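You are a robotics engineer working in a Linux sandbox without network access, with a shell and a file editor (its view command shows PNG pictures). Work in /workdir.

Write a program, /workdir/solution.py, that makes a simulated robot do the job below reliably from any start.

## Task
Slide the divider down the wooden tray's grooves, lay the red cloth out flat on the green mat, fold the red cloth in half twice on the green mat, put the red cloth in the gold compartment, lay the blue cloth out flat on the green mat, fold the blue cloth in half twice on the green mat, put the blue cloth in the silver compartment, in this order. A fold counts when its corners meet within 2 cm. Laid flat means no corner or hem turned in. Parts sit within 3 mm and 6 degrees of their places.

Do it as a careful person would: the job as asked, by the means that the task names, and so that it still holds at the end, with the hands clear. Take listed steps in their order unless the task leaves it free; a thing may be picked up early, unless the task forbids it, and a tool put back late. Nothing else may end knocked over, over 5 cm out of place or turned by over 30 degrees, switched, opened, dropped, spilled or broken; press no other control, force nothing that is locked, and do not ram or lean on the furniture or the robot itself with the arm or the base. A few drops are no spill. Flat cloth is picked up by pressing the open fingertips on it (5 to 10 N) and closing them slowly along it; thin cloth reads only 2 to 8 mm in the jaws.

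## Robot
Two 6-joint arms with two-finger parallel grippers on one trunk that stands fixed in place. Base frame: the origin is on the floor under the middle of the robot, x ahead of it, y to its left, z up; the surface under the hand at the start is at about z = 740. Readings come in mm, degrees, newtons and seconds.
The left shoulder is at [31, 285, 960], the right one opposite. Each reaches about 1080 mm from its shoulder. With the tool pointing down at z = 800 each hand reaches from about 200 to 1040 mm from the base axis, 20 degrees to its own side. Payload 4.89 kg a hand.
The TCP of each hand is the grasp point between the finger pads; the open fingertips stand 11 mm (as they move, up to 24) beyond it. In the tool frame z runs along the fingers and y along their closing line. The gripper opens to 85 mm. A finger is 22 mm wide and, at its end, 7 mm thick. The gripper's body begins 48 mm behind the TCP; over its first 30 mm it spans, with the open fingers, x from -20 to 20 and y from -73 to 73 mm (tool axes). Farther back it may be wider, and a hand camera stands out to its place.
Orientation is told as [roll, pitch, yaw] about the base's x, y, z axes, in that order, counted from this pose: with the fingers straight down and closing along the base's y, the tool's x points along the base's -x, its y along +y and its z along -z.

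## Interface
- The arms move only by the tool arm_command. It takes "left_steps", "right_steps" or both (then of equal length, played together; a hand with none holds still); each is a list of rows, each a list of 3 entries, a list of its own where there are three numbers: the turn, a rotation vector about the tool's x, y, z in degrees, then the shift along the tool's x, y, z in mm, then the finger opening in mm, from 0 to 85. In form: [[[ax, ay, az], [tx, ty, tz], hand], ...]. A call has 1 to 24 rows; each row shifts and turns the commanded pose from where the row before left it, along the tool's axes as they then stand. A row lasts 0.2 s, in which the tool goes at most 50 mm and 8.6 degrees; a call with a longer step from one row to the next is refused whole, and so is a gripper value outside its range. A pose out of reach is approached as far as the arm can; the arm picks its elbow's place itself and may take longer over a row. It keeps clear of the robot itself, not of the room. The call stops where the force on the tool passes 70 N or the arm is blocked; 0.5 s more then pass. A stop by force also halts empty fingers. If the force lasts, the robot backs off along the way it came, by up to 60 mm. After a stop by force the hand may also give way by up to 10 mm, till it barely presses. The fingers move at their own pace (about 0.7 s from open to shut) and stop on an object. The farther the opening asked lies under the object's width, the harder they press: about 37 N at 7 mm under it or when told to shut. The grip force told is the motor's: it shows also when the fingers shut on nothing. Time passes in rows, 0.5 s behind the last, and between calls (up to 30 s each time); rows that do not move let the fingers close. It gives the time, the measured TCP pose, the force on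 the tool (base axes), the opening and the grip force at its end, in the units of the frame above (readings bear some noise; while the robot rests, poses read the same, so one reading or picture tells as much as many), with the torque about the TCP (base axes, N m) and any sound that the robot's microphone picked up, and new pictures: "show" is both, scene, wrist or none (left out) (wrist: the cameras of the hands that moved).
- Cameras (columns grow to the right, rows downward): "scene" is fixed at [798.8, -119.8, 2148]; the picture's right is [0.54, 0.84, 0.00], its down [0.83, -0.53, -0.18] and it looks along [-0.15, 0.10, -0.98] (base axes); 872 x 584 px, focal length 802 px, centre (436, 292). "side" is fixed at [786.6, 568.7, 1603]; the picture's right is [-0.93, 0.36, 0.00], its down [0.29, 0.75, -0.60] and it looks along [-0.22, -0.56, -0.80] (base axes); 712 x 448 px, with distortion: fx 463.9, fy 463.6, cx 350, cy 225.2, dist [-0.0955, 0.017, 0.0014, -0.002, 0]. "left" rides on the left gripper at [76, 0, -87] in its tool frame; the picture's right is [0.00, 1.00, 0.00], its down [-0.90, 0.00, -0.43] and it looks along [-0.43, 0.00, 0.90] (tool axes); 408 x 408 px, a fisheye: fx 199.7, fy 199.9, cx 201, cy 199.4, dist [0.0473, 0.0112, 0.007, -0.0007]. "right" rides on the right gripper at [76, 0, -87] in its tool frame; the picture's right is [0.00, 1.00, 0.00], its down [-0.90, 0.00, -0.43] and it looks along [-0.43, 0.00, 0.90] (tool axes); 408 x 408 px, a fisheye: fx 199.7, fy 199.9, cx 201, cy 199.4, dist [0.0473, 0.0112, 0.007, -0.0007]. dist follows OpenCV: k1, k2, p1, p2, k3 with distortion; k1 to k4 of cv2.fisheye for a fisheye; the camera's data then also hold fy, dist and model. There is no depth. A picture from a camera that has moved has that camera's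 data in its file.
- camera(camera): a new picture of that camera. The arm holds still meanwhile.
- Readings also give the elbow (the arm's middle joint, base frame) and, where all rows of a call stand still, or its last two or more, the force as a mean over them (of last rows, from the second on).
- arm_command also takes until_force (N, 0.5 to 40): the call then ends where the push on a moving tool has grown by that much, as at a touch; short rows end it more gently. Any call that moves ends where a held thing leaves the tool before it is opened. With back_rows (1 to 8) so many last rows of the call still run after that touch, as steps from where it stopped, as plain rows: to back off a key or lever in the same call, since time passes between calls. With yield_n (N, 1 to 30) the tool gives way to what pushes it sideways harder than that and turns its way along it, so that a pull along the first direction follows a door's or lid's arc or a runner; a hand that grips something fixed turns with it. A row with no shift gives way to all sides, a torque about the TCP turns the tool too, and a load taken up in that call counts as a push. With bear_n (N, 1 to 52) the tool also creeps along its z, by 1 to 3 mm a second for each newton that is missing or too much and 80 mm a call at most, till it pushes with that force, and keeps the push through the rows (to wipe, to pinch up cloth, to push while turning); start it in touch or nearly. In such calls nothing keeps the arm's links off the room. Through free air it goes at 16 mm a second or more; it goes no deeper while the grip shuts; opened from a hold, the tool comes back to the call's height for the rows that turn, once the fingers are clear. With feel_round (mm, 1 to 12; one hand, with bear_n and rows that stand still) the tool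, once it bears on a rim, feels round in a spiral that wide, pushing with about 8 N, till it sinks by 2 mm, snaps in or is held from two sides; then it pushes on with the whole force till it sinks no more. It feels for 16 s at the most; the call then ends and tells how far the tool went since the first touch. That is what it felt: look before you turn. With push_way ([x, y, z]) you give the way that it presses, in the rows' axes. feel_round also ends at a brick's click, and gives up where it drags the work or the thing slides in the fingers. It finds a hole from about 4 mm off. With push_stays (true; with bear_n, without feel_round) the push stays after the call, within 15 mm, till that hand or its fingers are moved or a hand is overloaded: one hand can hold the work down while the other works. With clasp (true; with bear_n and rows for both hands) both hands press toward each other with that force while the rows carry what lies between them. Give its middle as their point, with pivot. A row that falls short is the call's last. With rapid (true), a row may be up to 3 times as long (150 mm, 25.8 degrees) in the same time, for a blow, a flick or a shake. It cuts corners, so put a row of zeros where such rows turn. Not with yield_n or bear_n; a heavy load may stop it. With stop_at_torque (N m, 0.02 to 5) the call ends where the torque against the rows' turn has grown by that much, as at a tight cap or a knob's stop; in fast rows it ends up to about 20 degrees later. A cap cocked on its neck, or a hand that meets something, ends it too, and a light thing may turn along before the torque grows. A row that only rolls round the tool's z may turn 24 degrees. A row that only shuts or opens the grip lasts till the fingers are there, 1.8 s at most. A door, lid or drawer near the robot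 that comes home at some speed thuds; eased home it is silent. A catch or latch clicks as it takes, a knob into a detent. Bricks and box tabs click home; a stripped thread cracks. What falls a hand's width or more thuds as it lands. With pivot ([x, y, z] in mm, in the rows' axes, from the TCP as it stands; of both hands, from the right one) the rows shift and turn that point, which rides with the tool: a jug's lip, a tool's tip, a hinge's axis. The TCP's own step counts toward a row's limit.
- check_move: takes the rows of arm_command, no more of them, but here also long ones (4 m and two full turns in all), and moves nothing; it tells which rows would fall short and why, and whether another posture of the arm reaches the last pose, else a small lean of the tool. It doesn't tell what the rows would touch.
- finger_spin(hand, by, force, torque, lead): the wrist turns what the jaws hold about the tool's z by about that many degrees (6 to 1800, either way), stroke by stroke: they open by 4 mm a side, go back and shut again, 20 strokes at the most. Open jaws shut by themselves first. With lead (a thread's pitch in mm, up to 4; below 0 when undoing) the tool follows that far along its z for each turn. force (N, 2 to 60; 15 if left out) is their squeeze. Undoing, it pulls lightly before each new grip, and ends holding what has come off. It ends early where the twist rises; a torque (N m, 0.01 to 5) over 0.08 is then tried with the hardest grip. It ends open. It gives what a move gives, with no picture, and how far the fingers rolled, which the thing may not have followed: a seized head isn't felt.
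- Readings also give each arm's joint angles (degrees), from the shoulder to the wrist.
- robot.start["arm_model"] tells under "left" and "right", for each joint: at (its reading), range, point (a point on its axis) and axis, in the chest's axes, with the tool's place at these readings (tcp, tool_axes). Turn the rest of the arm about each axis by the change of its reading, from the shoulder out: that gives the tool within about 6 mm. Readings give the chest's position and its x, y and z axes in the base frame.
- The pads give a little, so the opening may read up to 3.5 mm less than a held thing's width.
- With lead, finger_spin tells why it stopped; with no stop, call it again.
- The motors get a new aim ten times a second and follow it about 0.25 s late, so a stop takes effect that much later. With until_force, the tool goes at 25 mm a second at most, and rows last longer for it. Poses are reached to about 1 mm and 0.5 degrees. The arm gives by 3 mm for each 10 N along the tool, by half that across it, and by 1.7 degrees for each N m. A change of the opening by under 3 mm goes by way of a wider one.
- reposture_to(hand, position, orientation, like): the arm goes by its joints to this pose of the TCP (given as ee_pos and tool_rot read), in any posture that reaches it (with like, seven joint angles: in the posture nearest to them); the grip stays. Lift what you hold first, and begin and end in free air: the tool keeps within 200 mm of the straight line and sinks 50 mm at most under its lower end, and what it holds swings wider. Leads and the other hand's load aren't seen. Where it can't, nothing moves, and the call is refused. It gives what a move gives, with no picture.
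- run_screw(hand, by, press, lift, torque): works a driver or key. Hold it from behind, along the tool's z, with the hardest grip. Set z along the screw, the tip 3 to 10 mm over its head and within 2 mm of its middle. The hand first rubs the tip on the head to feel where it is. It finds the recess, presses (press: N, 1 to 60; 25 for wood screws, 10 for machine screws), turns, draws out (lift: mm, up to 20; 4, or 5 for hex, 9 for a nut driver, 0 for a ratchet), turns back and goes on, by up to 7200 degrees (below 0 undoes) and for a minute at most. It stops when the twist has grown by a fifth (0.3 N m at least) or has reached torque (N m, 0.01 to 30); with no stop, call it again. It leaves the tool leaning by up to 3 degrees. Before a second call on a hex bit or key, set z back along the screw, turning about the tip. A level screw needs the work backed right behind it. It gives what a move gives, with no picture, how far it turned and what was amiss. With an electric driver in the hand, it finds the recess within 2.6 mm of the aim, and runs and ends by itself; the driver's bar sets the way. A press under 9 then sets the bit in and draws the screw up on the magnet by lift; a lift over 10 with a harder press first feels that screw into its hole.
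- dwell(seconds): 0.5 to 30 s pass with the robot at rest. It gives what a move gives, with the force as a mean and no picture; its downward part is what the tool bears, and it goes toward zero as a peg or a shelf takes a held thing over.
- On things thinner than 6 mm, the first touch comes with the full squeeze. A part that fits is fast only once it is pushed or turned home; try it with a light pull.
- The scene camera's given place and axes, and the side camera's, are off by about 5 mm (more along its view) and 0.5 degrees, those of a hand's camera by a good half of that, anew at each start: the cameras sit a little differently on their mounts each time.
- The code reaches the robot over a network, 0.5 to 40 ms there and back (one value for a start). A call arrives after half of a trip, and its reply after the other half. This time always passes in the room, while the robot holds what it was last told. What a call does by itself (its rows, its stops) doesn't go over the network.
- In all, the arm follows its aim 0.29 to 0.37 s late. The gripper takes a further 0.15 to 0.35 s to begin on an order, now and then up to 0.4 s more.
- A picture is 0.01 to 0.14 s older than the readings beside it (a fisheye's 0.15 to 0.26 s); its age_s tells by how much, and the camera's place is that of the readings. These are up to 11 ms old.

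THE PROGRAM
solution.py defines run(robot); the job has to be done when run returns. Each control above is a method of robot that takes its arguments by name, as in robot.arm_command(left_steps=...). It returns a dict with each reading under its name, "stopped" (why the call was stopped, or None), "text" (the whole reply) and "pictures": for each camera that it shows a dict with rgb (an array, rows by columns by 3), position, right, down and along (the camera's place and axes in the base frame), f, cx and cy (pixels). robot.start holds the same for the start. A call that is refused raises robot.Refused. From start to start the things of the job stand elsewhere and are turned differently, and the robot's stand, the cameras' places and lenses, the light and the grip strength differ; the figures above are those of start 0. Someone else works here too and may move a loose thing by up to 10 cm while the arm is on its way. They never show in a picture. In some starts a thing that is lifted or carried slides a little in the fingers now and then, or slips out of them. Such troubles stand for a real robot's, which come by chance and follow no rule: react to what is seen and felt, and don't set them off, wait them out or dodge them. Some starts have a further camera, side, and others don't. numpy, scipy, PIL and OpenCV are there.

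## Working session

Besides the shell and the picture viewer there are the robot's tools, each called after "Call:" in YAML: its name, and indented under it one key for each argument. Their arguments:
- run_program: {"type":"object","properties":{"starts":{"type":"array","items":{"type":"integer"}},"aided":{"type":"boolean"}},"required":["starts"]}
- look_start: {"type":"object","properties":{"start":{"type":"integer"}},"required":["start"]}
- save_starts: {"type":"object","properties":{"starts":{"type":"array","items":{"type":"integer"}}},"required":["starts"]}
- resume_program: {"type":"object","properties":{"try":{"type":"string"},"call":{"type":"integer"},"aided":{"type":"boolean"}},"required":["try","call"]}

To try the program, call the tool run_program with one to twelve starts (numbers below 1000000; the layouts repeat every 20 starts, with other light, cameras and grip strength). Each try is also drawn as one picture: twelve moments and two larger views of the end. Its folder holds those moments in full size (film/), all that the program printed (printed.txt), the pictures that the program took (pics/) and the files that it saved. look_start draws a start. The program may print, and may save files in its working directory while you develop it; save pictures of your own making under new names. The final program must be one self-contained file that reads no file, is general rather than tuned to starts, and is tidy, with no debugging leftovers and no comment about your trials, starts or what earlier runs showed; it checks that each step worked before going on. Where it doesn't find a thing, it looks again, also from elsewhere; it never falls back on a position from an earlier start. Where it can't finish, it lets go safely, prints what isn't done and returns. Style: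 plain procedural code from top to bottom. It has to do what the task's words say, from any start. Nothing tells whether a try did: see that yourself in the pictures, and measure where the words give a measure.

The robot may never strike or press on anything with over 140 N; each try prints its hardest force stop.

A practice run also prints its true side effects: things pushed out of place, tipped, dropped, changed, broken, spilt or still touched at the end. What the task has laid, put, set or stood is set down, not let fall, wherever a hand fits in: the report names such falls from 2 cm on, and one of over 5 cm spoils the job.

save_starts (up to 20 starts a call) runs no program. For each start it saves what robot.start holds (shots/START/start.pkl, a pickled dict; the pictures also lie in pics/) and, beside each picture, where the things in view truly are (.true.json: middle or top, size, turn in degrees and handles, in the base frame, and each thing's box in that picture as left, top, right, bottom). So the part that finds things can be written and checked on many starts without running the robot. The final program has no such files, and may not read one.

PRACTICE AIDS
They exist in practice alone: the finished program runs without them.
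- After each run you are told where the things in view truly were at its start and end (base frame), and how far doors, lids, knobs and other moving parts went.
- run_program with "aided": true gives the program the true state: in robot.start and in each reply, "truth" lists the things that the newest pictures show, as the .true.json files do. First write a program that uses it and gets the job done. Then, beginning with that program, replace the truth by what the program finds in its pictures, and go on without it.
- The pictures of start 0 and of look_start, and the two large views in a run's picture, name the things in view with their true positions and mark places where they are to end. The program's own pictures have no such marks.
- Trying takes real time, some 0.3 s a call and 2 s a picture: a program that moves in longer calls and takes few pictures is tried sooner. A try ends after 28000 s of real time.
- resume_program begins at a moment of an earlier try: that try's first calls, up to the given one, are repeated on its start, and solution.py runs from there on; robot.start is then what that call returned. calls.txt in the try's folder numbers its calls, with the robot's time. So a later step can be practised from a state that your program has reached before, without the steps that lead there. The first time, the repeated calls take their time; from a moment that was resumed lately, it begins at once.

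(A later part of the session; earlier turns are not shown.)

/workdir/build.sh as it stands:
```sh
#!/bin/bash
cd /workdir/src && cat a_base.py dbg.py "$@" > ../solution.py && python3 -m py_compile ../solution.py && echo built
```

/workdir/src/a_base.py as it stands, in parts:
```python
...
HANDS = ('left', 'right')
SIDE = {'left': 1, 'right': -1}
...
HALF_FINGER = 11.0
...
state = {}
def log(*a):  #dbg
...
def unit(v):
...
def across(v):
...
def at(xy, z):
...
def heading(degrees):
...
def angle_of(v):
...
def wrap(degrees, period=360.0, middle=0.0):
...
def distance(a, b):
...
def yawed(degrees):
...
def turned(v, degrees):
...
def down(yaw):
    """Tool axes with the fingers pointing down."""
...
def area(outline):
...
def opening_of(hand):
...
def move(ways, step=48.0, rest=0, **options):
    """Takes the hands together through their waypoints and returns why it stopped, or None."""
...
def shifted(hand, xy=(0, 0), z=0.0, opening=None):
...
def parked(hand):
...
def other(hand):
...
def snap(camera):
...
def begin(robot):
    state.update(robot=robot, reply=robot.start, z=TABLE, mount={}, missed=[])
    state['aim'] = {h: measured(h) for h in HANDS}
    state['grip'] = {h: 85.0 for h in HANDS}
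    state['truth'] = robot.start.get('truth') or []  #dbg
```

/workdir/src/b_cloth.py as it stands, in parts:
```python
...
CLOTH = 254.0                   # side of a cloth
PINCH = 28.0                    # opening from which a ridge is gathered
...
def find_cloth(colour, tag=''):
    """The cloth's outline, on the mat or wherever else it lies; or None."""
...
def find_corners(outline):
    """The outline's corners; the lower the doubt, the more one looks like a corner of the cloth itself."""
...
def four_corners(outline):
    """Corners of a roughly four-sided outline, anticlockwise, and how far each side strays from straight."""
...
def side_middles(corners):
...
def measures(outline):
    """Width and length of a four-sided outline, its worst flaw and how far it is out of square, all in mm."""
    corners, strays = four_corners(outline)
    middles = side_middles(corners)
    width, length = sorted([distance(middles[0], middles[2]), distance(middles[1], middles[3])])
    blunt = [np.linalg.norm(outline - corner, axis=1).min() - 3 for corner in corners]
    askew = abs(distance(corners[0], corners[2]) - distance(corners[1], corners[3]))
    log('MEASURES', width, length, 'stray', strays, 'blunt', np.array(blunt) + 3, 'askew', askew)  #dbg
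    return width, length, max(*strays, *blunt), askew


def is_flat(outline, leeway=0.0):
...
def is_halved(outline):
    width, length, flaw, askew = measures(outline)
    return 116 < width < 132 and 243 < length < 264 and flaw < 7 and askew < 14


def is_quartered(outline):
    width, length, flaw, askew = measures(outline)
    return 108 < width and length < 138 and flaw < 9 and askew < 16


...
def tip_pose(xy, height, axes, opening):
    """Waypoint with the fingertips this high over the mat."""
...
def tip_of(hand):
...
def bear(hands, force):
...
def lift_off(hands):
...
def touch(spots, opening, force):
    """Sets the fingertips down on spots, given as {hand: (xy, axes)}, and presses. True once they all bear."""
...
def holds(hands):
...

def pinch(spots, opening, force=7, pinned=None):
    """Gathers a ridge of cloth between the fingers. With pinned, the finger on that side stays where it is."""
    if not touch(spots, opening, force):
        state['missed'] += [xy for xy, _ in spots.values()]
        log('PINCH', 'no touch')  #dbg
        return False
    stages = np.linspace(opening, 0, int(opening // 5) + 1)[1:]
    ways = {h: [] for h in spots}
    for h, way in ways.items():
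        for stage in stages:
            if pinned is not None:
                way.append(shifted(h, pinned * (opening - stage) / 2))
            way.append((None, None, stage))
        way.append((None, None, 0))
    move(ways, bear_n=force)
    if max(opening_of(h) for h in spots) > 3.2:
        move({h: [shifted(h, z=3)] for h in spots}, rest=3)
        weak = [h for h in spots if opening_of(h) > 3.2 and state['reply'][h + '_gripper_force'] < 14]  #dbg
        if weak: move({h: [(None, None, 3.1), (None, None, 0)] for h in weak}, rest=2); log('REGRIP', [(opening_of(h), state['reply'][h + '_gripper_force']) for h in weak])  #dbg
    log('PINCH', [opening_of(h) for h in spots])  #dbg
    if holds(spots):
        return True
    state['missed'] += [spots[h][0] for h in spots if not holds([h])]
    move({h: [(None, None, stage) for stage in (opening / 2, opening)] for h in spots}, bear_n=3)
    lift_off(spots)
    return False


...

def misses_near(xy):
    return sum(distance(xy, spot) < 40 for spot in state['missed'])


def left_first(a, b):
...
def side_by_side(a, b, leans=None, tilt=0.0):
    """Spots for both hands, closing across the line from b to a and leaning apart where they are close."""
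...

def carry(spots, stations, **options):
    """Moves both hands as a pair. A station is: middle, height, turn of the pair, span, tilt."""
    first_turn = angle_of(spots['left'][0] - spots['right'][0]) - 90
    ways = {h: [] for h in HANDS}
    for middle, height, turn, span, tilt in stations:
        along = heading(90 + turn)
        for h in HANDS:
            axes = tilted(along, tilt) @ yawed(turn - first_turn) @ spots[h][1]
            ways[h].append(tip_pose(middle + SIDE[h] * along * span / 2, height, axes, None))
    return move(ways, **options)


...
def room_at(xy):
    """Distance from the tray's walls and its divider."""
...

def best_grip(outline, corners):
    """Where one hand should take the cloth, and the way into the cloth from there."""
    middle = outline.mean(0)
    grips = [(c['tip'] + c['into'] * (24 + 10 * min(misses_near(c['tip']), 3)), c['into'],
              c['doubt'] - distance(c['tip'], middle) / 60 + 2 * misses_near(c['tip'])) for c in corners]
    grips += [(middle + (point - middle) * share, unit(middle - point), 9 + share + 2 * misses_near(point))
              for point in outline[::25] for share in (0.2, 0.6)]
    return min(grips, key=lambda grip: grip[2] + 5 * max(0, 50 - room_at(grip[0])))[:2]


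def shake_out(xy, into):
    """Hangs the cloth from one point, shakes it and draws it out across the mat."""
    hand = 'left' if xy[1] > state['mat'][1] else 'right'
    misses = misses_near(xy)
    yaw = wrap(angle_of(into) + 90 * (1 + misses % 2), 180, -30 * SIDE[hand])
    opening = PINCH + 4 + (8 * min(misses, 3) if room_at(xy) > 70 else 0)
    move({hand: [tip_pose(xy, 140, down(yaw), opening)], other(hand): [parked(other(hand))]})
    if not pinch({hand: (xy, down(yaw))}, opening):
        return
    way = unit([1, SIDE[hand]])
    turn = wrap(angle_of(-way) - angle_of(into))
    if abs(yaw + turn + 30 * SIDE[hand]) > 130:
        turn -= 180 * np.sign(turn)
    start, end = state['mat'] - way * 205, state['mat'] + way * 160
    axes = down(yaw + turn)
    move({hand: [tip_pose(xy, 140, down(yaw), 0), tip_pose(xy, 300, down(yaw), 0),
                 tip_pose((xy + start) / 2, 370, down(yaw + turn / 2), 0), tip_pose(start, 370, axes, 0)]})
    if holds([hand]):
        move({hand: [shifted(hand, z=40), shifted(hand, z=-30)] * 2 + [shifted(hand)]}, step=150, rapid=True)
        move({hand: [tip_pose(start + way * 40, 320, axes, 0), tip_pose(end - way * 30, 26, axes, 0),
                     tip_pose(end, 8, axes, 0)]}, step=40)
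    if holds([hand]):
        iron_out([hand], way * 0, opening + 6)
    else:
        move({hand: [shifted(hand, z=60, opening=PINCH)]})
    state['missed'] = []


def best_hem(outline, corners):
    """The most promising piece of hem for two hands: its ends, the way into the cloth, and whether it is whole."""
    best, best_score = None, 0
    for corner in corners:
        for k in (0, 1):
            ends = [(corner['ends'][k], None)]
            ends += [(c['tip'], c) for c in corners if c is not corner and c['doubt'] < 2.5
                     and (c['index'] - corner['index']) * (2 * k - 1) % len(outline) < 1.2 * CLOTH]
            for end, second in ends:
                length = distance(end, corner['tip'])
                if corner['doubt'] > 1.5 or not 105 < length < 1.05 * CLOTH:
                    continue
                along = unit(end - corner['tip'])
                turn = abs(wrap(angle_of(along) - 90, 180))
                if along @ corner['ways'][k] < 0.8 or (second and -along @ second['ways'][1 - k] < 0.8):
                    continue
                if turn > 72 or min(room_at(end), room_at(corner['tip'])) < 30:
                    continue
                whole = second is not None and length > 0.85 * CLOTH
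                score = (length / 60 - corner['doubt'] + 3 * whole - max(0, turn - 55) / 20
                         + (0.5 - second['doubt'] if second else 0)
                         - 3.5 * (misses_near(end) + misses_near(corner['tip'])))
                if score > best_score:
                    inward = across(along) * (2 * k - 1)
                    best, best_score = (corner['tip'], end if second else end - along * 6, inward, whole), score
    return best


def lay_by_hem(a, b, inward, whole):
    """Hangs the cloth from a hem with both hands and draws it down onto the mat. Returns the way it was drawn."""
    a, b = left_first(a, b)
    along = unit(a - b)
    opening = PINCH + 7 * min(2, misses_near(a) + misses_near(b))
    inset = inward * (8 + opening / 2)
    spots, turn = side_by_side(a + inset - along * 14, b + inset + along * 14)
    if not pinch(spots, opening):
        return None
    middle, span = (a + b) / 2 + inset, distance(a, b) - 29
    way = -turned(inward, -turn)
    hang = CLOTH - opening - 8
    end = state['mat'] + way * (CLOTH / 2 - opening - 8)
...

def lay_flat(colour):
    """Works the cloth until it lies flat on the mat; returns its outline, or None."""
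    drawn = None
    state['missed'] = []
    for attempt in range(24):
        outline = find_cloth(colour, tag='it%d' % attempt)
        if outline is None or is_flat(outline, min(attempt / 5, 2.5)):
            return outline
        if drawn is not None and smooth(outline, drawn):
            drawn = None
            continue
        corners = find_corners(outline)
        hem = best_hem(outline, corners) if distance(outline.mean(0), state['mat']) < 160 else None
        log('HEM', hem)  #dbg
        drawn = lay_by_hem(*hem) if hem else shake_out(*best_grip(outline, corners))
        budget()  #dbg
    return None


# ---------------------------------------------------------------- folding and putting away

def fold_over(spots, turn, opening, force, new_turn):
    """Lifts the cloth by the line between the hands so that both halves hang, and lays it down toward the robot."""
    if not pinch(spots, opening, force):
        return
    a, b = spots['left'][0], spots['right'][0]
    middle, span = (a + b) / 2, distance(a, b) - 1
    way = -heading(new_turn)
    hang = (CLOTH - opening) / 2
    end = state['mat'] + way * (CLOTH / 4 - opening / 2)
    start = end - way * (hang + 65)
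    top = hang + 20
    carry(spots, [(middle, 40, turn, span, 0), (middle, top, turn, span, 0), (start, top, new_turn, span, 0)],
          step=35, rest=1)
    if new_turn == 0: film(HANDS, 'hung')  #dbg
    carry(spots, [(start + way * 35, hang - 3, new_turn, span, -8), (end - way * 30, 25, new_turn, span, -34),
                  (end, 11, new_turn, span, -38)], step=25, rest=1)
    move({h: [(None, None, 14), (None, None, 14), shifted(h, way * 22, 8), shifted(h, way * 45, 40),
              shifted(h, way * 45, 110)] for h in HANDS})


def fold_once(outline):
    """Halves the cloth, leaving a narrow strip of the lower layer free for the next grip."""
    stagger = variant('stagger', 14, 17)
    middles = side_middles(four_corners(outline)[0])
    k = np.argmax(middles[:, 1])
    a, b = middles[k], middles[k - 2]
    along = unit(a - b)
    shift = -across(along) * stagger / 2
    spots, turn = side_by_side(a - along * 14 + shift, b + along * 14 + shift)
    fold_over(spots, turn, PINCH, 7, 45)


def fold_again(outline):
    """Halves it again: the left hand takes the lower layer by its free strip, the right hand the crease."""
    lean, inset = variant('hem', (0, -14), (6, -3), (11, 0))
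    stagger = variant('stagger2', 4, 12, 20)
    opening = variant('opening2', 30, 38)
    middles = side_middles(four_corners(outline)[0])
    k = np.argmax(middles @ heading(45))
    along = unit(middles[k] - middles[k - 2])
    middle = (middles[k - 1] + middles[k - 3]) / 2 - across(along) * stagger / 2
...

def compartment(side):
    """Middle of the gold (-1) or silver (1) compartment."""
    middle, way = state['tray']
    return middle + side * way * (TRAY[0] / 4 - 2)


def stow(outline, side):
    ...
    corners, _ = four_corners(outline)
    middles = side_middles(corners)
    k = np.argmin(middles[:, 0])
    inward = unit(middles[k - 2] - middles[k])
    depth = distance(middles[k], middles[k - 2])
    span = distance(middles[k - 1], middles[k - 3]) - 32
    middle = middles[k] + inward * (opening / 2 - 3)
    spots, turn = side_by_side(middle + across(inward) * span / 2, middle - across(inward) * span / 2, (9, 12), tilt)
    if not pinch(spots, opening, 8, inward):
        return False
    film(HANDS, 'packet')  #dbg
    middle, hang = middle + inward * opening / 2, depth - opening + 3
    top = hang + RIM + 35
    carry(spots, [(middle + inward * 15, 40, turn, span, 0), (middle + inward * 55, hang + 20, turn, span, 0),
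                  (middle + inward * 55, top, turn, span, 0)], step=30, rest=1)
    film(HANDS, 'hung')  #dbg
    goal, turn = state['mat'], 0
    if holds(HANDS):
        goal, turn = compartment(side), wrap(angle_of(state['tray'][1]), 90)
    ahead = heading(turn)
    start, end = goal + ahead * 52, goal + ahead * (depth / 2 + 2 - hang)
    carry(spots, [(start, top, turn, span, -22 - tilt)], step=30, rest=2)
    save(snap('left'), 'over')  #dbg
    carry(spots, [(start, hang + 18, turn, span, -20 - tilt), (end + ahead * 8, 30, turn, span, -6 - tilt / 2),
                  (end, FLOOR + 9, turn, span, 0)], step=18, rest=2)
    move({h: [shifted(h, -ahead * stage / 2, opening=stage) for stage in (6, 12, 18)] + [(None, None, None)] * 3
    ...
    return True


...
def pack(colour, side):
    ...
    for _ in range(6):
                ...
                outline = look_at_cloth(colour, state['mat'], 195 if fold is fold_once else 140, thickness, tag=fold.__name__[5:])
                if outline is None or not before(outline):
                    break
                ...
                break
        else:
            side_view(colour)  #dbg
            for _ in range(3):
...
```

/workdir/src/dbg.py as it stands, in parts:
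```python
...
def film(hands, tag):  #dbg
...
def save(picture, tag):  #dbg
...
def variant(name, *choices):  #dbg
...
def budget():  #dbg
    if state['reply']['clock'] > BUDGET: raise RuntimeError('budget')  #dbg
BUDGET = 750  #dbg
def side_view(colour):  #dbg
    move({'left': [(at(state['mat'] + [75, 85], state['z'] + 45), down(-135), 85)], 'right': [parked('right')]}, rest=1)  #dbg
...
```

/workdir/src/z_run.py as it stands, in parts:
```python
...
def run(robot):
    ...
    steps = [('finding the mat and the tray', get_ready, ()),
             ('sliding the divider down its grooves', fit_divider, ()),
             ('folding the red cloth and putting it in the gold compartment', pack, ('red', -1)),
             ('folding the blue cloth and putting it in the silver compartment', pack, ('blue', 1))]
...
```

View /workdir/pics/a.png

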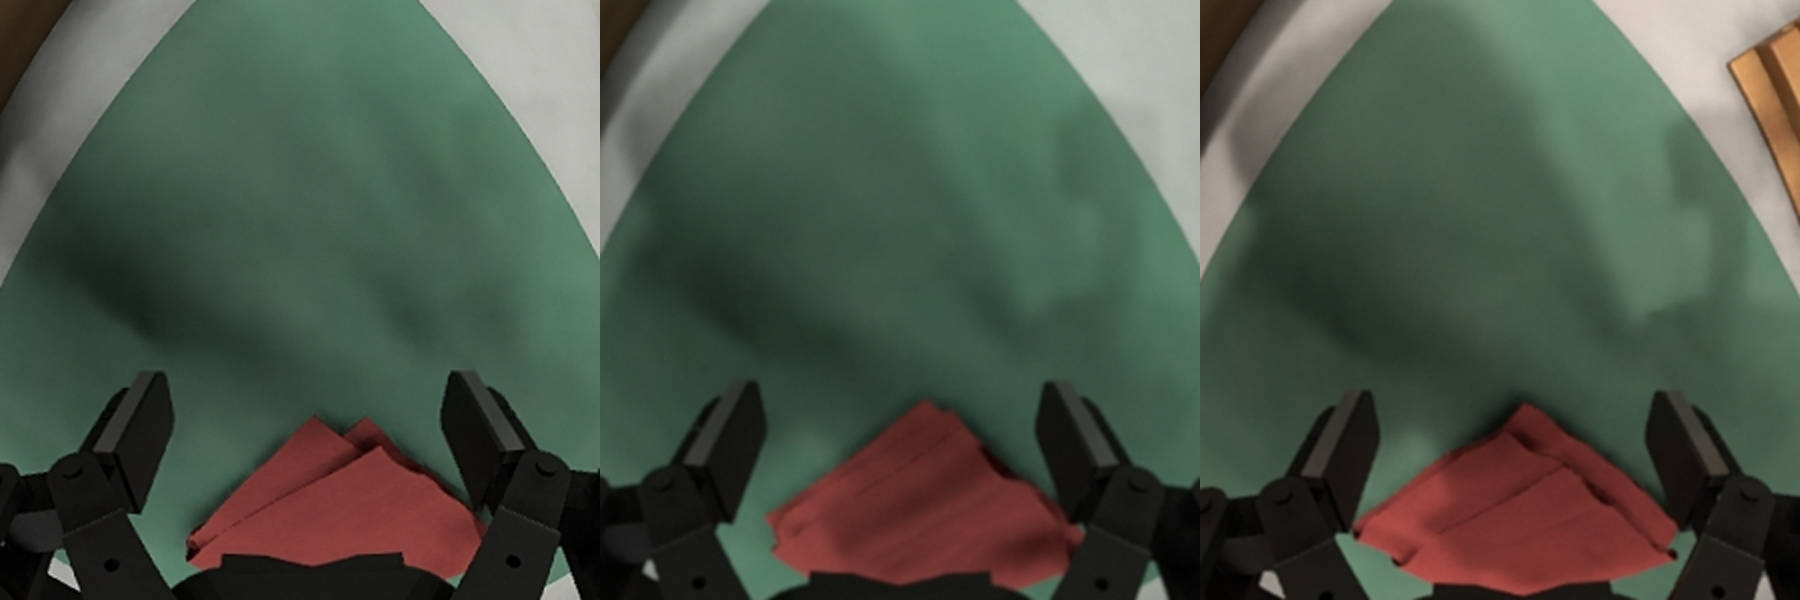

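```bash
cd /workdir; cp src/b_cloth.py src/b_cloth_012.py; python3 - <<'E'
s=open('src/b_cloth.py').read()
def between(a,b,new):
    global s
    i=s.index(a); j=s.index(b,i); s=s[:i]+new+s[j:]

between('def pinch(','def misses_near','''def pinch(spots, opening, force=7, into=None):
    """Gathers a ridge of cloth between the fingers. With into, the finger on that side stays where it is."""
    if not touch(spots, opening, force):
        state['missed'] += [xy for xy, _ in spots.values()]
        log('PINCH', 'no touch')  #dbg
        return False
    stages = np.linspace(opening, 0, int(opening // 4) + 1)[1:]
    move({h: [shifted(h, (into[h] if into else np.zeros(2)) * (opening - stage) / 2, opening=stage) for stage in stages]
          for h in spots}, rest=2, bear_n=force)
    if max(opening_of(h) for h in spots) > 3.2:
        move({h: [shifted(h, z=3)] for h in spots}, rest=3)
        weak = [h for h in spots if opening_of(h) > 3.2 and state['reply'][h + '_gripper_force'] < 14]
        if weak:
            move({h: [(None, None, 3.1), (None, None, 0)] for h in weak}, rest=2)
            log('REGRIP', [(opening_of(h), state['reply'][h + '_gripper_force']) for h in weak])  #dbg
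    log('PINCH', [opening_of(h) for h in spots])  #dbg
    state['missed'] += [spots[h][0] for h in spots if not holds([h])]
    return holds(spots)


def drop_ridges(hands, opening):
    move({h: [shifted(h, z=6), shifted(h, z=6, opening=opening / 2)] for h in hands}, rest=1)
    lift_off(hands)


def iron_out(outward, opening, pull=(0, 0)):
    """Lets go of ridges by smoothing them down toward the hem, then draws the cloth on by pull."""
    bear(outward, 4)
    move({h: [shifted(h, way * stage / 2, opening=stage) for stage in np.linspace(0, opening, 7)[1:]]
          + [shifted(h, way * opening / 2), shifted(h, way * opening / 2 + pull)] for h, way in outward.items()},
         step=7, rest=1, bear_n=4)
    lift_off(outward)


''')
between('def carry(','def carry(','''def at_corners(tips, into, inset, turn):
    """Spots for both hands on the diagonals of two corners."""
    spots = {}
    for h in HANDS:
        yaw = wrap(angle_of(into[h]) - 90, 180, turn - 90 * SIDE[h])
        spots[h] = (tips[h] + into[h] * inset, down(yaw if abs(yaw) < 150 else yaw - 180 * np.sign(yaw)))
    return spots


def take_corners(a, b, into_a, into_b):
    """Pinches two neighbouring corners. Returns the spots, the turn of the pair and how far in they hold; or None."""
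    foot, opening = variant('corner', (12, 26), (18, 26), (12, 34))
    tips, into = dict(zip(HANDS, (a, b))), dict(zip(HANDS, (into_a, into_b)))
    along = unit(a - b)
    turn = angle_of(along) - 90
    spots = at_corners(tips, into, foot + opening / 2, turn)
    if not pinch(spots, opening, 7, into):
        iron_out({h: -into[h] for h in HANDS}, opening)
        return None
    inward = across(along) * np.sign(across(along) @ (into_a + into_b))
    for h in HANDS:
        twist = wrap(angle_of(inward - SIDE[h] * along) - angle_of(into[h]))
        spots[h] = (tips[h] + unit(inward - SIDE[h] * along) * (foot + opening), yawed(twist) @ spots[h][1])
    return spots, turn, (foot + opening) / 2**0.5, opening


def let_corners_go(way, opening, pull):
    aside = left_first(across(way), -across(way))[0]
    iron_out({h: unit(way + SIDE[h] * aside) for h in HANDS}, opening, way * pull)


''')
between('def best_grip(','def best_hem(','''def best_grip(outline, corners):
    """Where one hand should take the cloth, and the way into the cloth from there."""
    middle = outline.mean(0)
    grips = [(c['tip'] + c['into'] * (32 + 10 * min(misses_near(c['tip']), 3)), c['into'],
              c['doubt'] - distance(c['tip'], middle) / 60 + 2 * misses_near(c['tip'])) for c in corners]
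    grips += [(point + unit(middle - point) * 32, unit(middle - point), 6 + 2 * misses_near(point))
              for point in outline[::25]]
    return min(grips, key=lambda grip: grip[2] + 5 * max(0, 50 - room_at(grip[0]))
               + 6 * (distance(grip[0], state['dropped']) < 70) + state['dice'].uniform(0, state['tries'] / 2))[:2]


def shake_out(xy, into):
    """Hangs the cloth from one point, shakes it and draws it out across the mat."""
    hand = 'left' if xy[1] > state['mat'][1] else 'right'
    misses = misses_near(xy)
    yaw = wrap(angle_of(into) + 90 * (1 + misses % 2), 180, -30 * SIDE[hand])
    opening = PINCH + 4 + (8 * min(misses, 3) if room_at(xy) > 70 else 0)
    move({hand: [tip_pose(xy, 140, down(yaw), opening)], other(hand): [parked(other(hand))]})
    if not pinch({hand: (xy, down(yaw))}, opening):
        return drop_ridges([hand], opening)
    way = unit([1, SIDE[hand]])
    turn = wrap(angle_of(-way) - angle_of(into))
    if abs(yaw + turn + 30 * SIDE[hand]) > 130:
        turn -= 180 * np.sign(turn)
    start, end = state['mat'] - way * 205, state['mat'] + way * 150
    axes = down(yaw + turn)
    move({hand: [tip_pose(xy, 140, down(yaw), 0), tip_pose(xy, 300, down(yaw), 0),
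                 tip_pose((xy + start) / 2, 370, down(yaw + turn / 2), 0), tip_pose(start, 370, axes, 0)]})
    if holds([hand]):
        move({hand: [shifted(hand, z=40), shifted(hand, z=-30)] * 2 + [shifted(hand)]}, step=150, rapid=True)
        move({hand: [tip_pose(start + way * 40, 320, axes, 0), tip_pose(end - way * 30, 26, axes, 0),
                     tip_pose(end, 8, axes, 0)]}, step=40)
    move({hand: [(None, None, 20), shifted(hand, way * 10, 15), shifted(hand, way * 10, 100)]})
    state.update(missed=[], dropped=end)


''')
between('def best_hem(','def lay_flat(','''def best_hem(outline, corners):
    """The most promising piece of hem for two hands: its ends as (place, way in, is a corner), left one first."""
    best, best_score = None, 0
    for corner in corners:
        for k in (0, 1):
            ends = [(corner['ends'][k], None)]
            ends += [(c['tip'], c) for c in corners if c is not corner and c['doubt'] < 2.5
                     and (c['index'] - corner['index']) * (2 * k - 1) % len(outline) < 1.2 * CLOTH]
            for end, second in ends:
                length = distance(end, corner['tip'])
                if corner['doubt'] > 1.5 or not 105 < length < 1.05 * CLOTH:
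                    continue
                along = unit(end - corner['tip'])
                turn = wrap(angle_of(along) - 90, 180)
                if along @ corner['ways'][k] < 0.8 or (second and -along @ second['ways'][1 - k] < 0.8):
                    continue
                if abs(turn) > 72 or min(room_at(end), room_at(corner['tip'])) < 30:
                    continue
                whole = second is not None and length > 0.85 * CLOTH
                score = (length / 60 - corner['doubt'] + 3 * whole - max(0, abs(turn) - 55) / 20
                         + (0.5 - second['doubt'] if second else 0)
                         - 3.5 * (misses_near(end) + misses_near(corner['tip']))
                         + 4 * (state['slant'] != 0 and turn < -20) + state['dice'].uniform(-1, 1) * state['tries'] / 10)
                if score > best_score:
                    inward = across(along) * (2 * k - 1)
                    pair = [(corner['tip'], corner['into'] if whole else inward),
                            (end if second else end - along * 6, second['into'] if whole else inward)]
                    best, best_score = (*sorted(pair, key=lambda end: -end[0][1]), whole), score
    return best


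def hang_up(spots, turn, start, top, new_turn):
    a, b = spots['left'][0], spots['right'][0]
    middle, span = (a + b) / 2, distance(a, b)
    carry(spots, [(middle, 40, turn, span, 0), (middle, 110, turn, span, 0),
                  ((middle + start) / 2, top, (turn + new_turn) / 2, span, 0), (start, top, new_turn, span, 0)], rest=2)
    return span


def stretch(spots, start, top, turn, most):
    carry(spots, [(start, top, turn, most, 0)], until_force=3)
    log('SPAN', distance(tip_of('left'), tip_of('right')), 'from', distance(spots['left'][0], spots['right'][0]), 'most', most)  #dbg
    return distance(tip_of('left'), tip_of('right')) - 4


def lay_by_hem(left, right):
    """Hangs the cloth from a piece of hem with both hands, stretches it and draws it down onto the mat."""
    (a, inward), (b, _) = left, right
    along = unit(a - b)
    opening = PINCH + 7 * min(2, misses_near(a) + misses_near(b))
    inset = inward * (14 + opening / 2)
    spots, turn = side_by_side(a + inset - along * 14, b + inset + along * 14)
    if not pinch(spots, opening):
        return drop_ridges(HANDS, opening)
    way = -turned(inward, -turn)
    hang = CLOTH - opening - 14
    end = state['mat'] + way * (CLOTH / 2 - opening - 14)
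    start = end - way * (hang + 85)
    span = hang_up(spots, turn, start, hang + 75, 0)
    if holds(HANDS):
        span = stretch(spots, start, hang + 75, 0, 1.1 * CLOTH)
    carry(spots, [(start, hang + 18, 0, span, 0), (start + way * 45, hang - 5, 0, span, 0),
                  (end - way * 20, 45, 0, span, 0), (end + way * 8, 16, 0, span, 0)], step=35, rest=1)
    move({h: [(None, None, 20), shifted(h, way * 10, 15), shifted(h, way * 10, 100)] for h in HANDS})
    state.update(missed=[], dropped=end, slant=0)


def lay_by_corners(left, right, slant):
    """Hangs the cloth from two neighbouring corners and draws it down onto the mat, turned by slant."""
    held = take_corners(left[0], right[0], left[1], right[1])
    if held is None:
        return
    spots, turn, inset, opening = held
    way = -heading(slant) * np.sign(heading(turn) @ (left[1] + right[1]))
    hang = CLOTH - inset
    end = state['mat'] + way * (CLOTH / 2 - inset - 12)
    start = end - way * (hang + 85)
    span = hang_up(spots, turn, start, hang + 25, slant)
    if distance(left[0], right[0]) < CLOTH - 6 and holds(HANDS):
        span = stretch(spots, start, hang + 25, slant, CLOTH - 2 * inset + 25)
    film(HANDS, 'hung')  #dbg
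    carry(spots, [(start, hang + 18, slant, span, 0), (start + way * 45, hang - 5, slant, span, 0),
                  (end - way * 20, 45, slant, span, 0), (end + way * 6, 20, slant, span, 0)], step=35, rest=1)
    carry(spots, [(end, 6, slant, span, 0)], step=10)
    let_corners_go(way, opening, 12)
    state.update(missed=[], dropped=end, slant=slant)


''')
between('def lay_flat(','# ---------------------------------------------------------------- folding','''def lay_flat(colour):
    """Works the cloth until it lies flat on the mat; returns its outline, or None."""
    state.update(missed=[], dropped=np.zeros(2), slant=0)
    spread = 0
    for state['tries'] in range(24):
        budget()  #dbg
        outline = find_cloth(colour, tag='it%d' % state['tries'])
        if outline is None or is_flat(outline, min(spread, 3.5)) and not state['slant']:
            return outline
        corners = find_corners(outline)
        hem = best_hem(outline, corners) if distance(outline.mean(0), state['mat']) < 160 else None
        log('HEM', hem)  #dbg
        if hem is None:
            shake_out(*best_grip(outline, corners))
        elif hem[2]:
            lay_by_corners(*hem[:2], 35 if spread % 3 == 2 else 0)
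            spread += 1
        else:
            lay_by_hem(*hem[:2])
    return None


''')
between('def fold_over(','def compartment(','''def fold_over(spots, turn, opening, force, new_turn):
    """Lifts the cloth by the line between the hands so that both halves hang, and lays it down toward the robot."""
    for _ in range(2):
        empty = {h: spot for h, spot in spots.items() if state['grip'][h] > 0 or not holds([h])}
        if empty and not pinch(empty, opening, force):
            drop_ridges([h for h in empty if state['grip'][h] > 0 or not holds([h])], opening)
    if any(state['grip'][h] > 0 for h in HANDS):
        return drop_ridges(HANDS, opening)
    a, b = spots['left'][0], spots['right'][0]
    middle, span = (a + b) / 2, distance(a, b) - 1
    way = -heading(new_turn)
    hang = (CLOTH - opening) / 2
    end = state['mat'] + way * (CLOTH / 4 - opening / 2)
    start = end - way * (hang + 65)
    top = hang + 20
    carry(spots, [(middle, 40, turn, span, 0), (middle, top, turn, span, 0), (start, top, new_turn, span, 0)],
          step=35, rest=1)
    carry(spots, [(start + way * 35, hang - 3, new_turn, span, -8), (end - way * 30, 25, new_turn, span, -34),
                  (end, 11, new_turn, span, -38)], step=25, rest=1)
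    clear = opening / 2 + 8
    move({h: [(None, None, 14), (None, None, 14), shifted(h, way * clear, 6), shifted(h, way * (clear + 23), 40),
              shifted(h, way * (clear + 23), 110)] for h in HANDS})


def fold_once(outline):
    """Halves the cloth, leaving a narrow strip of the lower layer free for the next grip."""
    if variant('fold', 'zigzag', 'zigzag', 'middle') == 'zigzag':
        return zigzag(outline)
    stagger = 14
    middles = side_middles(four_corners(outline)[0])
    k = np.argmax(middles[:, 1])
    a, b = middles[k], middles[k - 2]
    along = unit(a - b)
    shift = -across(along) * stagger / 2
    spots, turn = side_by_side(a - along * 14 + shift, b + along * 14 + shift)
    fold_over(spots, turn, variant('opening1', 44, 54), 7, 45)


def zigzag(outline):
    stagger = 10
    corners, _ = four_corners(outline)
    k = np.argmax(side_middles(corners)[:, 0])
    a, b = left_first(corners[k], corners[(k + 1) % 4])
    held = take_corners(a, b, unit(corners.mean(0) - a), unit(corners.mean(0) - b))
    if held is None:
        return
    spots, turn, inset, opening = held
    way, hang = heading(45), CLOTH - inset
    hem = state['mat'] + way * CLOTH / 4
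    back, end = hem - way * (hang - 12), hem - way * (stagger + inset)
    start = back + way * (hang + 65)
    span = hang_up(spots, turn, start, hang + 25, 45)
    carry(spots, [(start, hang + 18, 45, span, 0), (start - way * 45, hang - 5, 45, span, 0),
                  (back + way * 15, 55, 45, span, 0), (back, 35, 45, span, 0)], step=35, rest=1)
    save(snap('scene'), 'back')  #dbg
    rise = CLOTH / 2 - inset - 15
    carry(spots, [(hem - way * (CLOTH / 2 + 5), rise, 45, span, 0), (end - way * 30, 45, 45, span, 0),
                  (end + way * 2, 18, 45, span, 0)], step=20, rest=1)
    carry(spots, [(end, 7, 45, span, 0)], step=10)
    let_corners_go(way, opening, 0)


def fold_again(outline):
    """Halves it again: the left hand takes the lower layer by its free strip, the right hand the crease."""
    lean, inset = variant('hem', (6, -3), (11, 0), (8, 1))
    stagger = 10
    opening = variant('opening2', 40, 50)
    middles = side_middles(four_corners(outline)[0])
    k = np.argmax(middles @ heading(45))
    along = unit(middles[k] - middles[k - 2])
    middle = (middles[k - 1] + middles[k - 3]) / 2 - across(along) * stagger / 2
    reach = (outline[np.abs((outline - middle) @ across(along)) < opening / 2 + 7] - middle) @ along
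    a = middle + along * (np.median(reach[reach > 0]) - inset - HALF_FINGER)
    b = middle + along * (np.median(reach[reach < 0]) + 2 + HALF_FINGER)
    spots, turn = side_by_side(a, b, (lean, 8))
    fold_over(spots, turn, opening, 8, 0)


''')
s=s.replace('''    if not pinch(spots, opening, 8, inward):
        return False
    film(HANDS, 'packet')  #dbg
''','''    if not pinch(spots, opening, 8, dict.fromkeys(HANDS, inward)):
        drop_ridges(HANDS, opening)
        return False
''').replace("    film(HANDS, 'hung')  #dbg\n    goal, turn = state['mat'], 0","    goal, turn = state['mat'], 0").replace("    save(snap('left'), 'over')  #dbg\n","")
s=s.replace("return 116 < width < 132 and 243 < length < 264 and flaw < 7 and askew < 14","return 116 < width < 134 and 243 < length < 264 and flaw < 9 and askew < 16")
s=s.replace("return 108 < width and length < 138 and flaw < 9 and askew < 16","return 108 < width and length < 142 and flaw < 11 and askew < 20")
s=s.replace("'askew', askew)  #dbg","'askew', askew, 'sides', np.linalg.norm(corners - np.roll(corners, -1, 0), axis=1), 'reach', (side_middles(corners) - state['mat']) @ heading(45))  #dbg")
s=s.replace("                if outline is None or not before(outline):","                if fold is fold_once and outline is not None and area(outline) < 40000: side_view(100, 0)  #dbg\n                if outline is None or not before(outline):")
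s=s.replace("side_view(colour)  #dbg","side_view(75, 45)  #dbg")
open('src/b_cloth.py','w').write(s)
d=open('src/dbg.py').read()
i=d.index('def side_view')
d=d[:i]+'''def side_view(far, aside):  #dbg
    move({'left': [(at(state['mat'] + heading(45) * (far - 25), state['z'] + 105), down(-135), 85)], 'right': [parked('right')]}, rest=1)  #dbg
    save(snap('left'), 'edge')  #dbg
'''
d=d.replace('BUDGET = 750','BUDGET = 380')
open('src/dbg.py','w').write(d)
a=open('src/a_base.py').read()
a=a.replace("mount={}, missed=[])","mount={}, dice=np.random.default_rng(0))")
open('src/a_base.py','w').write(a)
z=open('src/z_run.py').read()
open('src/e13.py','w').write(z.replace("             ('sliding the divider down its grooves', fit_divider, ()),\n",""))
E
cat mock.py; cat > pl.py <<'E'
import glob,re,sys
for f in sorted(glob.glob(f'runs/{sys.argv[1]}/log.txt'),key=lambda d:int(d.split('start')[1].split('/')[0].split('_')[0])):
    out=[]
    for l in open(f):
        if 'LOOK' in l: out.append('|'+l.split()[2]+':'+l.split()[3])
        if 'PINCH' in l: out.append(l.split('PINCH')[1].strip().replace(' ',''))
        if 'VARIANT' in l and len(sys.argv)>2: out.append(l.split(None,3)[3].strip().replace(' ',''))
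        if 'left the tool' in l: out.append('SLIP')
        elif 'out of reach' in l: out.append('REACH')
        elif 'EXTRA' in l and 'stopped' in l and 'changed by as much' not in l: out.append('STOP:'+l.split('EXTRA')[1][10:70].strip())
        if 'Error' in l: out.append(l.strip()[:60])
    print(f.split('start')[1].split('/')[0],' '.join(out))
E
./build.sh c_tray.py b_cloth.py e13.py
```

```text
"""Kinematic stand-in: catches coding errors only. usage: mock.py start pkl..."""
import sys,os,pickle,json,glob,numpy as np,inspect,importlib.util,shutil
from scipy.spatial.transform import Rotation as Rot
F=np.diag([-1.,1,-1])
class Refused(Exception): pass
class Robot:
    Refused=Refused
    def __init__(s,k,files):
        s.start=pickle.load(open(f'/workdir/shots/{k}/start.pkl','rb')); s.files=files; s.t=0
        j=json.load(open(glob.glob(f'/workdir/shots/{k}/pics/*scene.true.json')[0]))
        s.start['truth']=j if isinstance(j,list) else j.get('things',j)
        s.p={h:np.array(s.start[h+'_ee_pos']) for h in('left','right')}; s.R={h:F.copy() for h in s.p}; s.g={h:85. for h in s.p}; s.last=s.start['pictures']['left']
    def reply(s):
        r=dict(clock=s.t,stopped=None,text='',pictures={})
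        for h in s.p:
            r.update({h+'_ee_pos':s.p[h].tolist(),h+'_tool_rot':Rot.from_matrix(s.R[h]@F).as_euler('xyz',degrees=True).tolist(),h+'_opening':max(s.g[h],1.8),h+'_gripper_force':40.,h+'_wrist_force':[0,0,7],h+'_moment':[0,0,0]})
        return r
    def arm_command(s,left_steps=None,right_steps=None,**kw):
        assert not(left_steps and right_steps) or len(left_steps)==len(right_steps)
        for h,rows in(('left',left_steps),('right',right_steps)):
            assert rows is None or 0<len(rows)<=24
            for w,t,g in rows or []:
                k=3 if kw.get('rapid') else 1
                assert np.linalg.norm(w)<=8.6*k and np.linalg.norm(t)<=50*k and 0<=g<=85,(w,t,g)
                json.dumps([w,t,g,kw])
                s.p[h]=s.p[h]+s.R[h]@t; s.R[h]=s.R[h]@Rot.from_rotvec(np.radians(w)).as_matrix(); s.g[h]=g
                if s.p[h][2]<755 and 'until_force' not in kw: print('LOW',h,s.p[h])
        s.t+=.2*len(left_steps or right_steps)+.5
        names=[f.function for f in inspect.stack()[:4]]
        r=s.reply()
        if 'feel_mat' in names and 'until_force' in kw: s.p['left'][2]=763.5; r=s.reply(); r['stopped']='force'
        if kw.get('until_force')==12: s.p['left'][2]+=6; r=s.reply(); r['stopped']='force'
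        return r
    def check_move(s,**kw): return dict(text='all rows can be reached',stopped=None)
    def dwell(s,seconds): return s.reply()
    def camera(s,camera):
        names=[f.function for f in inspect.stack()[:6]]
        if camera in('scene','side'): return dict(pictures={camera:s.start['pictures'][camera]},text='',stopped=None)
        if any(n.startswith('look_at_cloth') for n in names) and s.files: s.last=pickle.load(open(s.files.pop(0),'rb'))['pic']
        else:
            for n,f in (('search','s01_search_mat_in'),('locate_tray','s03_tray'),('pick_divider','s07_divider'),('insert_divider','s08_hover'),('divider_seated','s09_final')):
                if n in names: s.last=pickle.load(open(f'/workdir/runs/011_start0/{f}.pkl','rb'))['pic']; break
        return dict(pictures={camera:dict(s.last)},text='',stopped=None)
files=[os.path.abspath(f) for f in sys.argv[2:]]
shutil.rmtree('/tmp/mock',ignore_errors=True); os.makedirs('/tmp/mock'); os.chdir('/tmp/mock')
spec=importlib.util.spec_from_file_location('sol','/workdir/solution.py'); m=importlib.util.module_from_spec(spec); spec.loader.exec_module(m)
pk=m.pack; m.pack=lambda c,sd: pk(os.environ.get('COLOUR',c),sd)
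m.run(Robot(int(sys.argv[1]),files))
if os.path.exists('log.txt'): print(''.join(l[:170].rstrip()+'\n' for l in open('log.txt') if ' move ' not in l))
built
```

```bash
cd /workdir; R=runs/012_start10; Q=runs/012_start9; timeout 250 python3 mock.py 0 $R/v01.pkl $R/v02.pkl $Q/v03.pkl $R/v03.pkl $R/v04.pkl $Q/v07.pkl $Q/v08.pkl $R/v17.pkl $R/v18.pkl $R/v19.pkl $R/v20.pkl $R/v17.pkl $R/v17.pkl $R/v17.pkl $R/v18.pkl 2>&1 | cut -c1-150 | head -90
```

```text
Not done: folding the blue cloth and putting it in the silver compartment
   2.1 SEARCH mat_in left 0 [614.5, 13.0]
   5.0 MOUNT right [1.7, -0.7, -4.3]
   7.9 MOUNT left [1.7, -0.7, -4.3]
  13.1 MAT Z 740.6
  16.1 TRAY SCORE 0.9990000128746033
  16.1 SEARCH tray_in left 0 [[612.0, 334.0], [1.0, 0.0]]
  19.2 TRAY [612.8, 331.5] 0.113 [353.7, 178.8]
  19.2 LABELS [5.3, 4.1]
  22.1 LOOK 1 it0 top 800.0
  25.0 SEARCH cloth_in left 0 [549.1, -295.0]
  27.9 LOOK 2 pile area 13024.1 box [141.7, 139.5] mid [541.5, -292.9] top 800.0
  27.9 MEASURES 112.0 131.1 stray [8.8, 18.3, 5.7, 11.1] blunt [4.4, 14.5, 2.9, 21.7] askew 77.6 sides [80.5, 128.6, 144.1, 141.6] reach [-331.9, -304
  27.9 HEM None
  35.0 PINCH [1.8]
  47.1 LOOK 3 it1 area 38106.3 box [260.7, 208.7] mid [659.3, 23.1] top 800.0
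  47.1 MEASURES 192.5 223.1 stray [2.3, 13.3, 0.9, 7.4] blunt [0.2, 26.0, 4.1, 2.2] askew 134.5 sides [269.4, 269.6, 115.8, 196.7] reach [-46.4, 62.8,
  47.1 HEM [[[511.2, -10.6], [0.956, 0.295]], [[738.3, -125.4], [-0.537, 0.843]], True]
  47.1 VARIANT corner [18, 26]
  53.9 PINCH [1.8, 1.8]
  69.4 LOOK 4 it2 area 40558.2 box [240.4, 235.7] mid [631.9, 9.6] top 800.0
  69.4 MEASURES 198.3 221.4 stray [8.9, 7.7, 23.3, 22.6] blunt [1.1, 21.0, 11.4, 18.2] askew 120.7 sides [238.3, 213.1, 204.8, 184.1] reach [-64.6, 40
  69.4 HEM [[[503.1, -1.0], [1.0, -0.011]], [[716.8, -135.4], [-0.488, 0.873]], True]
  69.4 VARIANT corner [12, 34]
  76.6 PINCH [1.8, 1.8]
  92.1 LOOK 5 it3 area 60653.0 box [256.9, 254.7] mid [580.8, 6.4] top 800.0
  92.1 MEASURES 239.7 252.8 stray [10.9, 5.3, 3.2, 3.7] blunt [0.3, 0.6, 4.3, 3.6] askew 6.1 sides [252.6, 225.6, 253.8, 253.7] reach [-105.8, -119.6,
  92.1 HEM [[[714.9, 124.9], [-0.753, -0.658]], [[687.8, -126.1], [-0.59, 0.807]], True]
  92.1 VARIANT corner [12, 34]
  98.9 PINCH [1.8, 1.8]
 114.0 LOOK 6 it4 area 47651.0 box [250.8, 233.1] mid [587.8, 12.1] top 800.0
 114.0 MEASURES 205.6 233.2 stray [6.3, 6.8, 9.4, 6.8] blunt [1.2, 0.8, 11.9, 0.9] askew 35.5 sides [219.8, 229.0, 248.5, 183.0] reach [54.2, -109.6, 
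 114.0 HEM [[[692.7, 129.2], [-0.997, -0.075]], [[703.6, -15.4], [-0.997, -0.075]], False]
 121.4 PINCH [1.8, 1.8]
 125.4 SPAN 279.4 from 117.0 most 279.4
 133.5 LOOK 7 it5 area 47820.1 box [254.9, 230.0] mid [655.0, -15.0] top 800.0
 133.5 MEASURES 207.5 231.4 stray [4.2, 3.2, 10.6, 15.2] blunt [1.1, 1.6, 16.4, 5.9] askew 11.0 sides [220.0, 231.3, 245.0, 184.4] reach [77.6, -80.5,
 133.5 HEM [[[533.5, 100.0], [1.0, -0.018]], [[529.9, -103.8], [1.0, -0.018]], False]
 140.7 PINCH [1.8, 1.8]
 144.7 SPAN 279.4 from 175.8 most 279.4
 152.8 LOOK 8 it6 area 65385.7 box [263.1, 257.2] mid [587.1, 26.2] top 800.0
 152.8 MEASURES 254.4 257.4 stray [1.8, 2.2, 2.9, 1.6] blunt [3.2, 3.2, 3.1, 5.7] askew 2.3 sides [262.1, 254.9, 252.7, 254.0] reach [-87.0, -112.3, 6
 152.8 VARIANT fold middle
 152.8 VARIANT opening1 44
 160.6 PINCH [1.8, 1.8]
 172.4 LOOK 9 once area 33400.1 box [264.9, 133.7] mid [611.8, 20.4] top 800.0
 175.3 MEASURES 128.6 260.1 stray [2.8, 2.6, 2.0, 2.5] blunt [4.6, 3.1, 5.6, 1.1] askew 4.7 sides [260.1, 133.0, 260.2, 124.3] reach [-61.8, 7.4, 66.9
 175.3 MEASURES 128.6 260.1 stray [2.8, 2.6, 2.0, 2.5] blunt [4.6, 3.1, 5.6, 1.1] askew 4.7 sides [260.1, 133.0, 260.2, 124.3] reach [-61.8, 7.4, 66.9
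 175.3 VARIANT hem [11, 0]
 175.3 VARIANT opening2 50
 183.1 PINCH [1.8, 1.8]
 193.7 LOOK 10 again area 17058.2 box [136.6, 133.8] mid [615.0, 10.4] top 800.0
 193.7 MEASURES 129.7 132.5 stray [0.8, 3.1, 8.2, 4.2] blunt [6.3, 1.8, 4.4, 10.2] askew 0.666 sides [127.1, 133.9, 138.1, 125.8] reach [-51.7, -46.5,
 193.7 MEASURES 129.7 132.5 stray [0.8, 3.1, 8.2, 4.2] blunt [6.3, 1.8, 4.4, 10.2] askew 0.666 sides [127.1, 133.9, 138.1, 125.8] reach [-51.7, -46.5,
 196.6 VARIANT opening3 32
 196.6 VARIANT tilt3 -6
 203.4 PINCH [1.8, 1.8]
 218.7 LOOK 11 stowed area 15660.1 box [140.2, 126.6] mid [531.6, 334.6] top 800.0
 218.7 MEASURES 120.1 131.5 stray [4.2, 5.3, 5.5, 6.4] blunt [5.9, 0.9, 4.9, 7.5] askew 4.8 sides [129.8, 121.3, 133.2, 118.9] reach [126.3, 126.5, 21
 221.6 LOOK 12 it0 top 794.0
 224.5 SEARCH cloth_in left 0 [719.0, -299.4]
 227.4 LOOK 13 pile area 17977.3 box [159.6, 150.2] mid [731.4, -317.6] top 794.0
 227.4 MEASURES 128.6 141.6 stray [23.3, 7.9, 5.6, 5.9] blunt [10.2, 8.4, 4.2, 7.9] askew 33.4 sides [155.0, 121.8, 128.3, 136.5] reach [-130.6, -225.
 227.4 HEM None
 233.9 PINCH [1.8]
 246.8 LOOK 14 it1 top 794.0
 249.7 SEARCH cloth_in left 0 [719.0, -299.4]
 252.6 LOOK 15 pile area 18015.6 box [163.3, 146.6] mid [728.7, -324.4] top 794.0
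 252.6 MEASURES 129.5 141.9 stray [7.1, 4.3, 5.7, 23.3] blunt [6.8, 11.0, 8.1, 10.6] askew 36.7 sides [121.8, 130.5, 138.0, 153.6] reach [-226.1, -185
 252.6 HEM None
 259.7 PINCH [1.8]
 272.2 LOOK 16 it2 top 794.0
 275.1 SEARCH cloth_in left 0 [719.0, -299.4]
 278.0 LOOK 17 pile area 15170.3 box [140.2, 139.1] mid [722.1, -312.1] top 794.0
 278.0 MEASURES 122.0 131.5 stray [7.6, 4.6, 10.7, 19.3] blunt [8.6, 7.4, 10.2, 28.3] askew 45.4 sides [92.7, 97.6, 159.0, 170.8] reach [-216.9, -190.
 278.0 HEM None
 284.3 PINCH [1.8]
 297.0 LOOK 18 it3 top 794.0
 299.9 SEARCH cloth_in left 0 [719.0, -299.4]
 302.8 LOOK 19 pile area 15170.3 box [140.2, 139.1] mid [722.1, -312.1] top 794.0
 302.8 MEASURES 122.0 131.5 stray [7.6, 4.6, 10.7, 19.3] blunt [8.6, 7.4, 10.2, 28.3] askew 45.4 sides [92.7, 97.6, 159.0, 170.8] reach [-216.9, -190.
 302.8 HEM None
 309.9 PINCH [1.8]
 322.4 LOOK 20 it4 top 794.0
 325.3 SEARCH cloth_in left 0 [719.0, -299.4]
 328.2 LOOK 21 pile area 15170.3 box [140.2, 139.1] mid [722.1, -312.1] top 794.0
 328.2 MEASURES 122.0 131.5 stray [7.6, 4.6, 10.7, 19.3] blunt [8.6, 7.4, 10.2, 28.3] askew 45.4 sides [92.7, 97.6, 159.0, 170.8] reach [-216.9, -190.
 328.2 HEM None
 334.9 PINCH [1.8]
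 347.8 LOOK 22 it5 top 794.0
```

```bash
cd /workdir; sed -i 's/abs(yaw) < 150/abs(yaw) < 172/' src/b_cloth.py; ./build.sh c_tray.py b_cloth.py e13.py; sed -i "s/'zigzag', 'zigzag', 'middle'/'zigzag', 'zigzag'/" solution.py; R=runs/012_start10; timeout 250 python3 mock.py 0 $R/v17.pkl $R/v18.pkl $R/v19.pkl $R/v20.pkl 2>&1 | cut -c1-150 | sed -n 9,22p; grep " move " /tmp/mock/log.txt | sed -n 9,22p | cut -c1-200 | sed 's/e\[0, 0, 0\]//g; s/f\[0, 0, 7\]//g'; ./build.sh c_tray.py b_cloth.py e13.py
```

```text
built
  19.2 LABELS [5.3, 4.1]
  22.1 LOOK 1 it0 area 65385.7 box [263.1, 257.2] mid [587.1, 26.2] top 800.0
  22.1 MEASURES 254.4 257.4 stray [1.8, 2.2, 2.9, 1.6] blunt [3.2, 3.2, 3.1, 5.7] askew 2.3 sides [262.1, 254.9, 252.7, 254.0] reach [-87.0, -112.3, 6
  22.1 VARIANT fold zigzag
  22.1 VARIANT corner [12, 34]
  28.9 PINCH [1.8, 1.8]
  46.5 LOOK 2 once area 33400.1 box [264.9, 133.7] mid [611.8, 20.4] top 800.0
  49.4 MEASURES 128.6 260.1 stray [2.8, 2.6, 2.0, 2.5] blunt [4.6, 3.1, 5.6, 1.1] askew 4.7 sides [260.1, 133.0, 260.2, 124.3] reach [-61.8, 7.4, 66.9
  49.4 MEASURES 128.6 260.1 stray [2.8, 2.6, 2.0, 2.5] blunt [4.6, 3.1, 5.6, 1.1] askew 4.7 sides [260.1, 133.0, 260.2, 124.3] reach [-61.8, 7.4, 66.9
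  49.4 VARIANT hem [8, 1]
  49.4 VARIANT opening2 50
  57.2 PINCH [1.8, 1.8]
  67.8 LOOK 3 again area 17058.2 box [136.6, 133.8] mid [615.0, 10.4] top 800.0
  67.8 MEASURES 129.7 132.5 stray [0.8, 3.1, 8.2, 4.2] blunt [6.3, 1.8, 4.4, 10.2] askew 0.666 sides [127.1, 133.9, 138.1, 125.8] reach [-51.7, -46.5,
  22.1 move 12 real 0 | r  p[669.5, 13.0, 935.6] r[0, 0, 0]  o85.0 g40 | l  p[520.0, 420.0, 1000.0] r[0, 0, -45]  o85.0 g40
  24.2 move 8 real 0 | l  p[707.3, 117.8, 875.6] r[0, 0, -53]  o34.0 g40 | r  p[678.3, -92.1, 875.6] r[0, 0, 38]  o34.0 g40
  25.5 move 4 real 0 | l  p[707.3, 117.8, 769.6] r[0, 0, -53]  o34.0 g40 | r  p[678.3, -92.1, 769.6] r[0, 0, 38]  o34.0 g40
  26.4 move 2 real 0 | l  p[707.3, 117.8, 769.6] r[0, 0, -53]  o34.0 g40 | r  p[678.3, -92.1, 769.6] r[0, 0, 38]  o34.0 g40
  28.9 move 10 real 0 | l  p[693.7, 107.5, 769.6] r[0, 0, -53]  o1.8 g40 | r  p[668.0, -78.6, 769.6] r[0, 0, 38]  o1.8 g40
  32.0 move 13 real 0 | l  p[647.5, 178.7, 1012.1] r[0, 0, 0]  o1.8 g40 | r  p[780.2, 46.0, 1012.1] r[0, 0, 90]  o1.8 g40
  35.1 move 13 real 0 | l  p[444.9, -23.9, 800.6] r[0, 0, 0]  o1.8 g40 | r  p[577.6, -156.6, 800.6] r[0, 0, 90]  o1.8 g40
  38.2 move 13 real 0 | l  p[564.4, 95.6, 783.6] r[0, 0, 0]  o1.8 g40 | r  p[697.1, -37.1, 783.6] r[0, 0, 90]  o1.8 g40
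  39.1 move 2 real 0 | l  p[563.0, 94.2, 772.6] r[0, 0, 0]  o1.8 g40 | r  p[695.7, -38.5, 772.6] r[0, 0, 90]  o1.8 g40
  40.0 move 2 real 0 | l  p[563.0, 94.2, 772.6] r[0, 0, 0]  o1.8 g40 | r  p[695.7, -38.5, 772.6] r[0, 0, 90]  o1.8 g40
  42.3 move 9 real 0 | l  p[563.0, 111.2, 772.6] r[0, 0, 0]  o34.0 g40 | r  p[712.7, -38.5, 772.6] r[0, 0, 90]  o34.0 g40
  43.4 move 3 real 0 | l  p[563.0, 111.2, 872.6] r[0, 0, 0]  o34.0 g40 | r  p[712.7, -38.5, 872.6] r[0, 0, 90]  o34.0 g40
  46.5 move 13 real 0 | r  p[669.5, 13.0, 935.6] r[0, 0, 0]  o85.0 g40 | l  p[520.0, 420.0, 1000.0] r[0, 0, -45]  o34.0 g40
  49.4 move 12 real 0 | l  p[667.5, 66.0, 845.6] r[0, 0, -135]  o85.0 g40 | r  p[520.0, -420.0, 1000.0] r[0, 0, 45]  o85.0 g40
built
```

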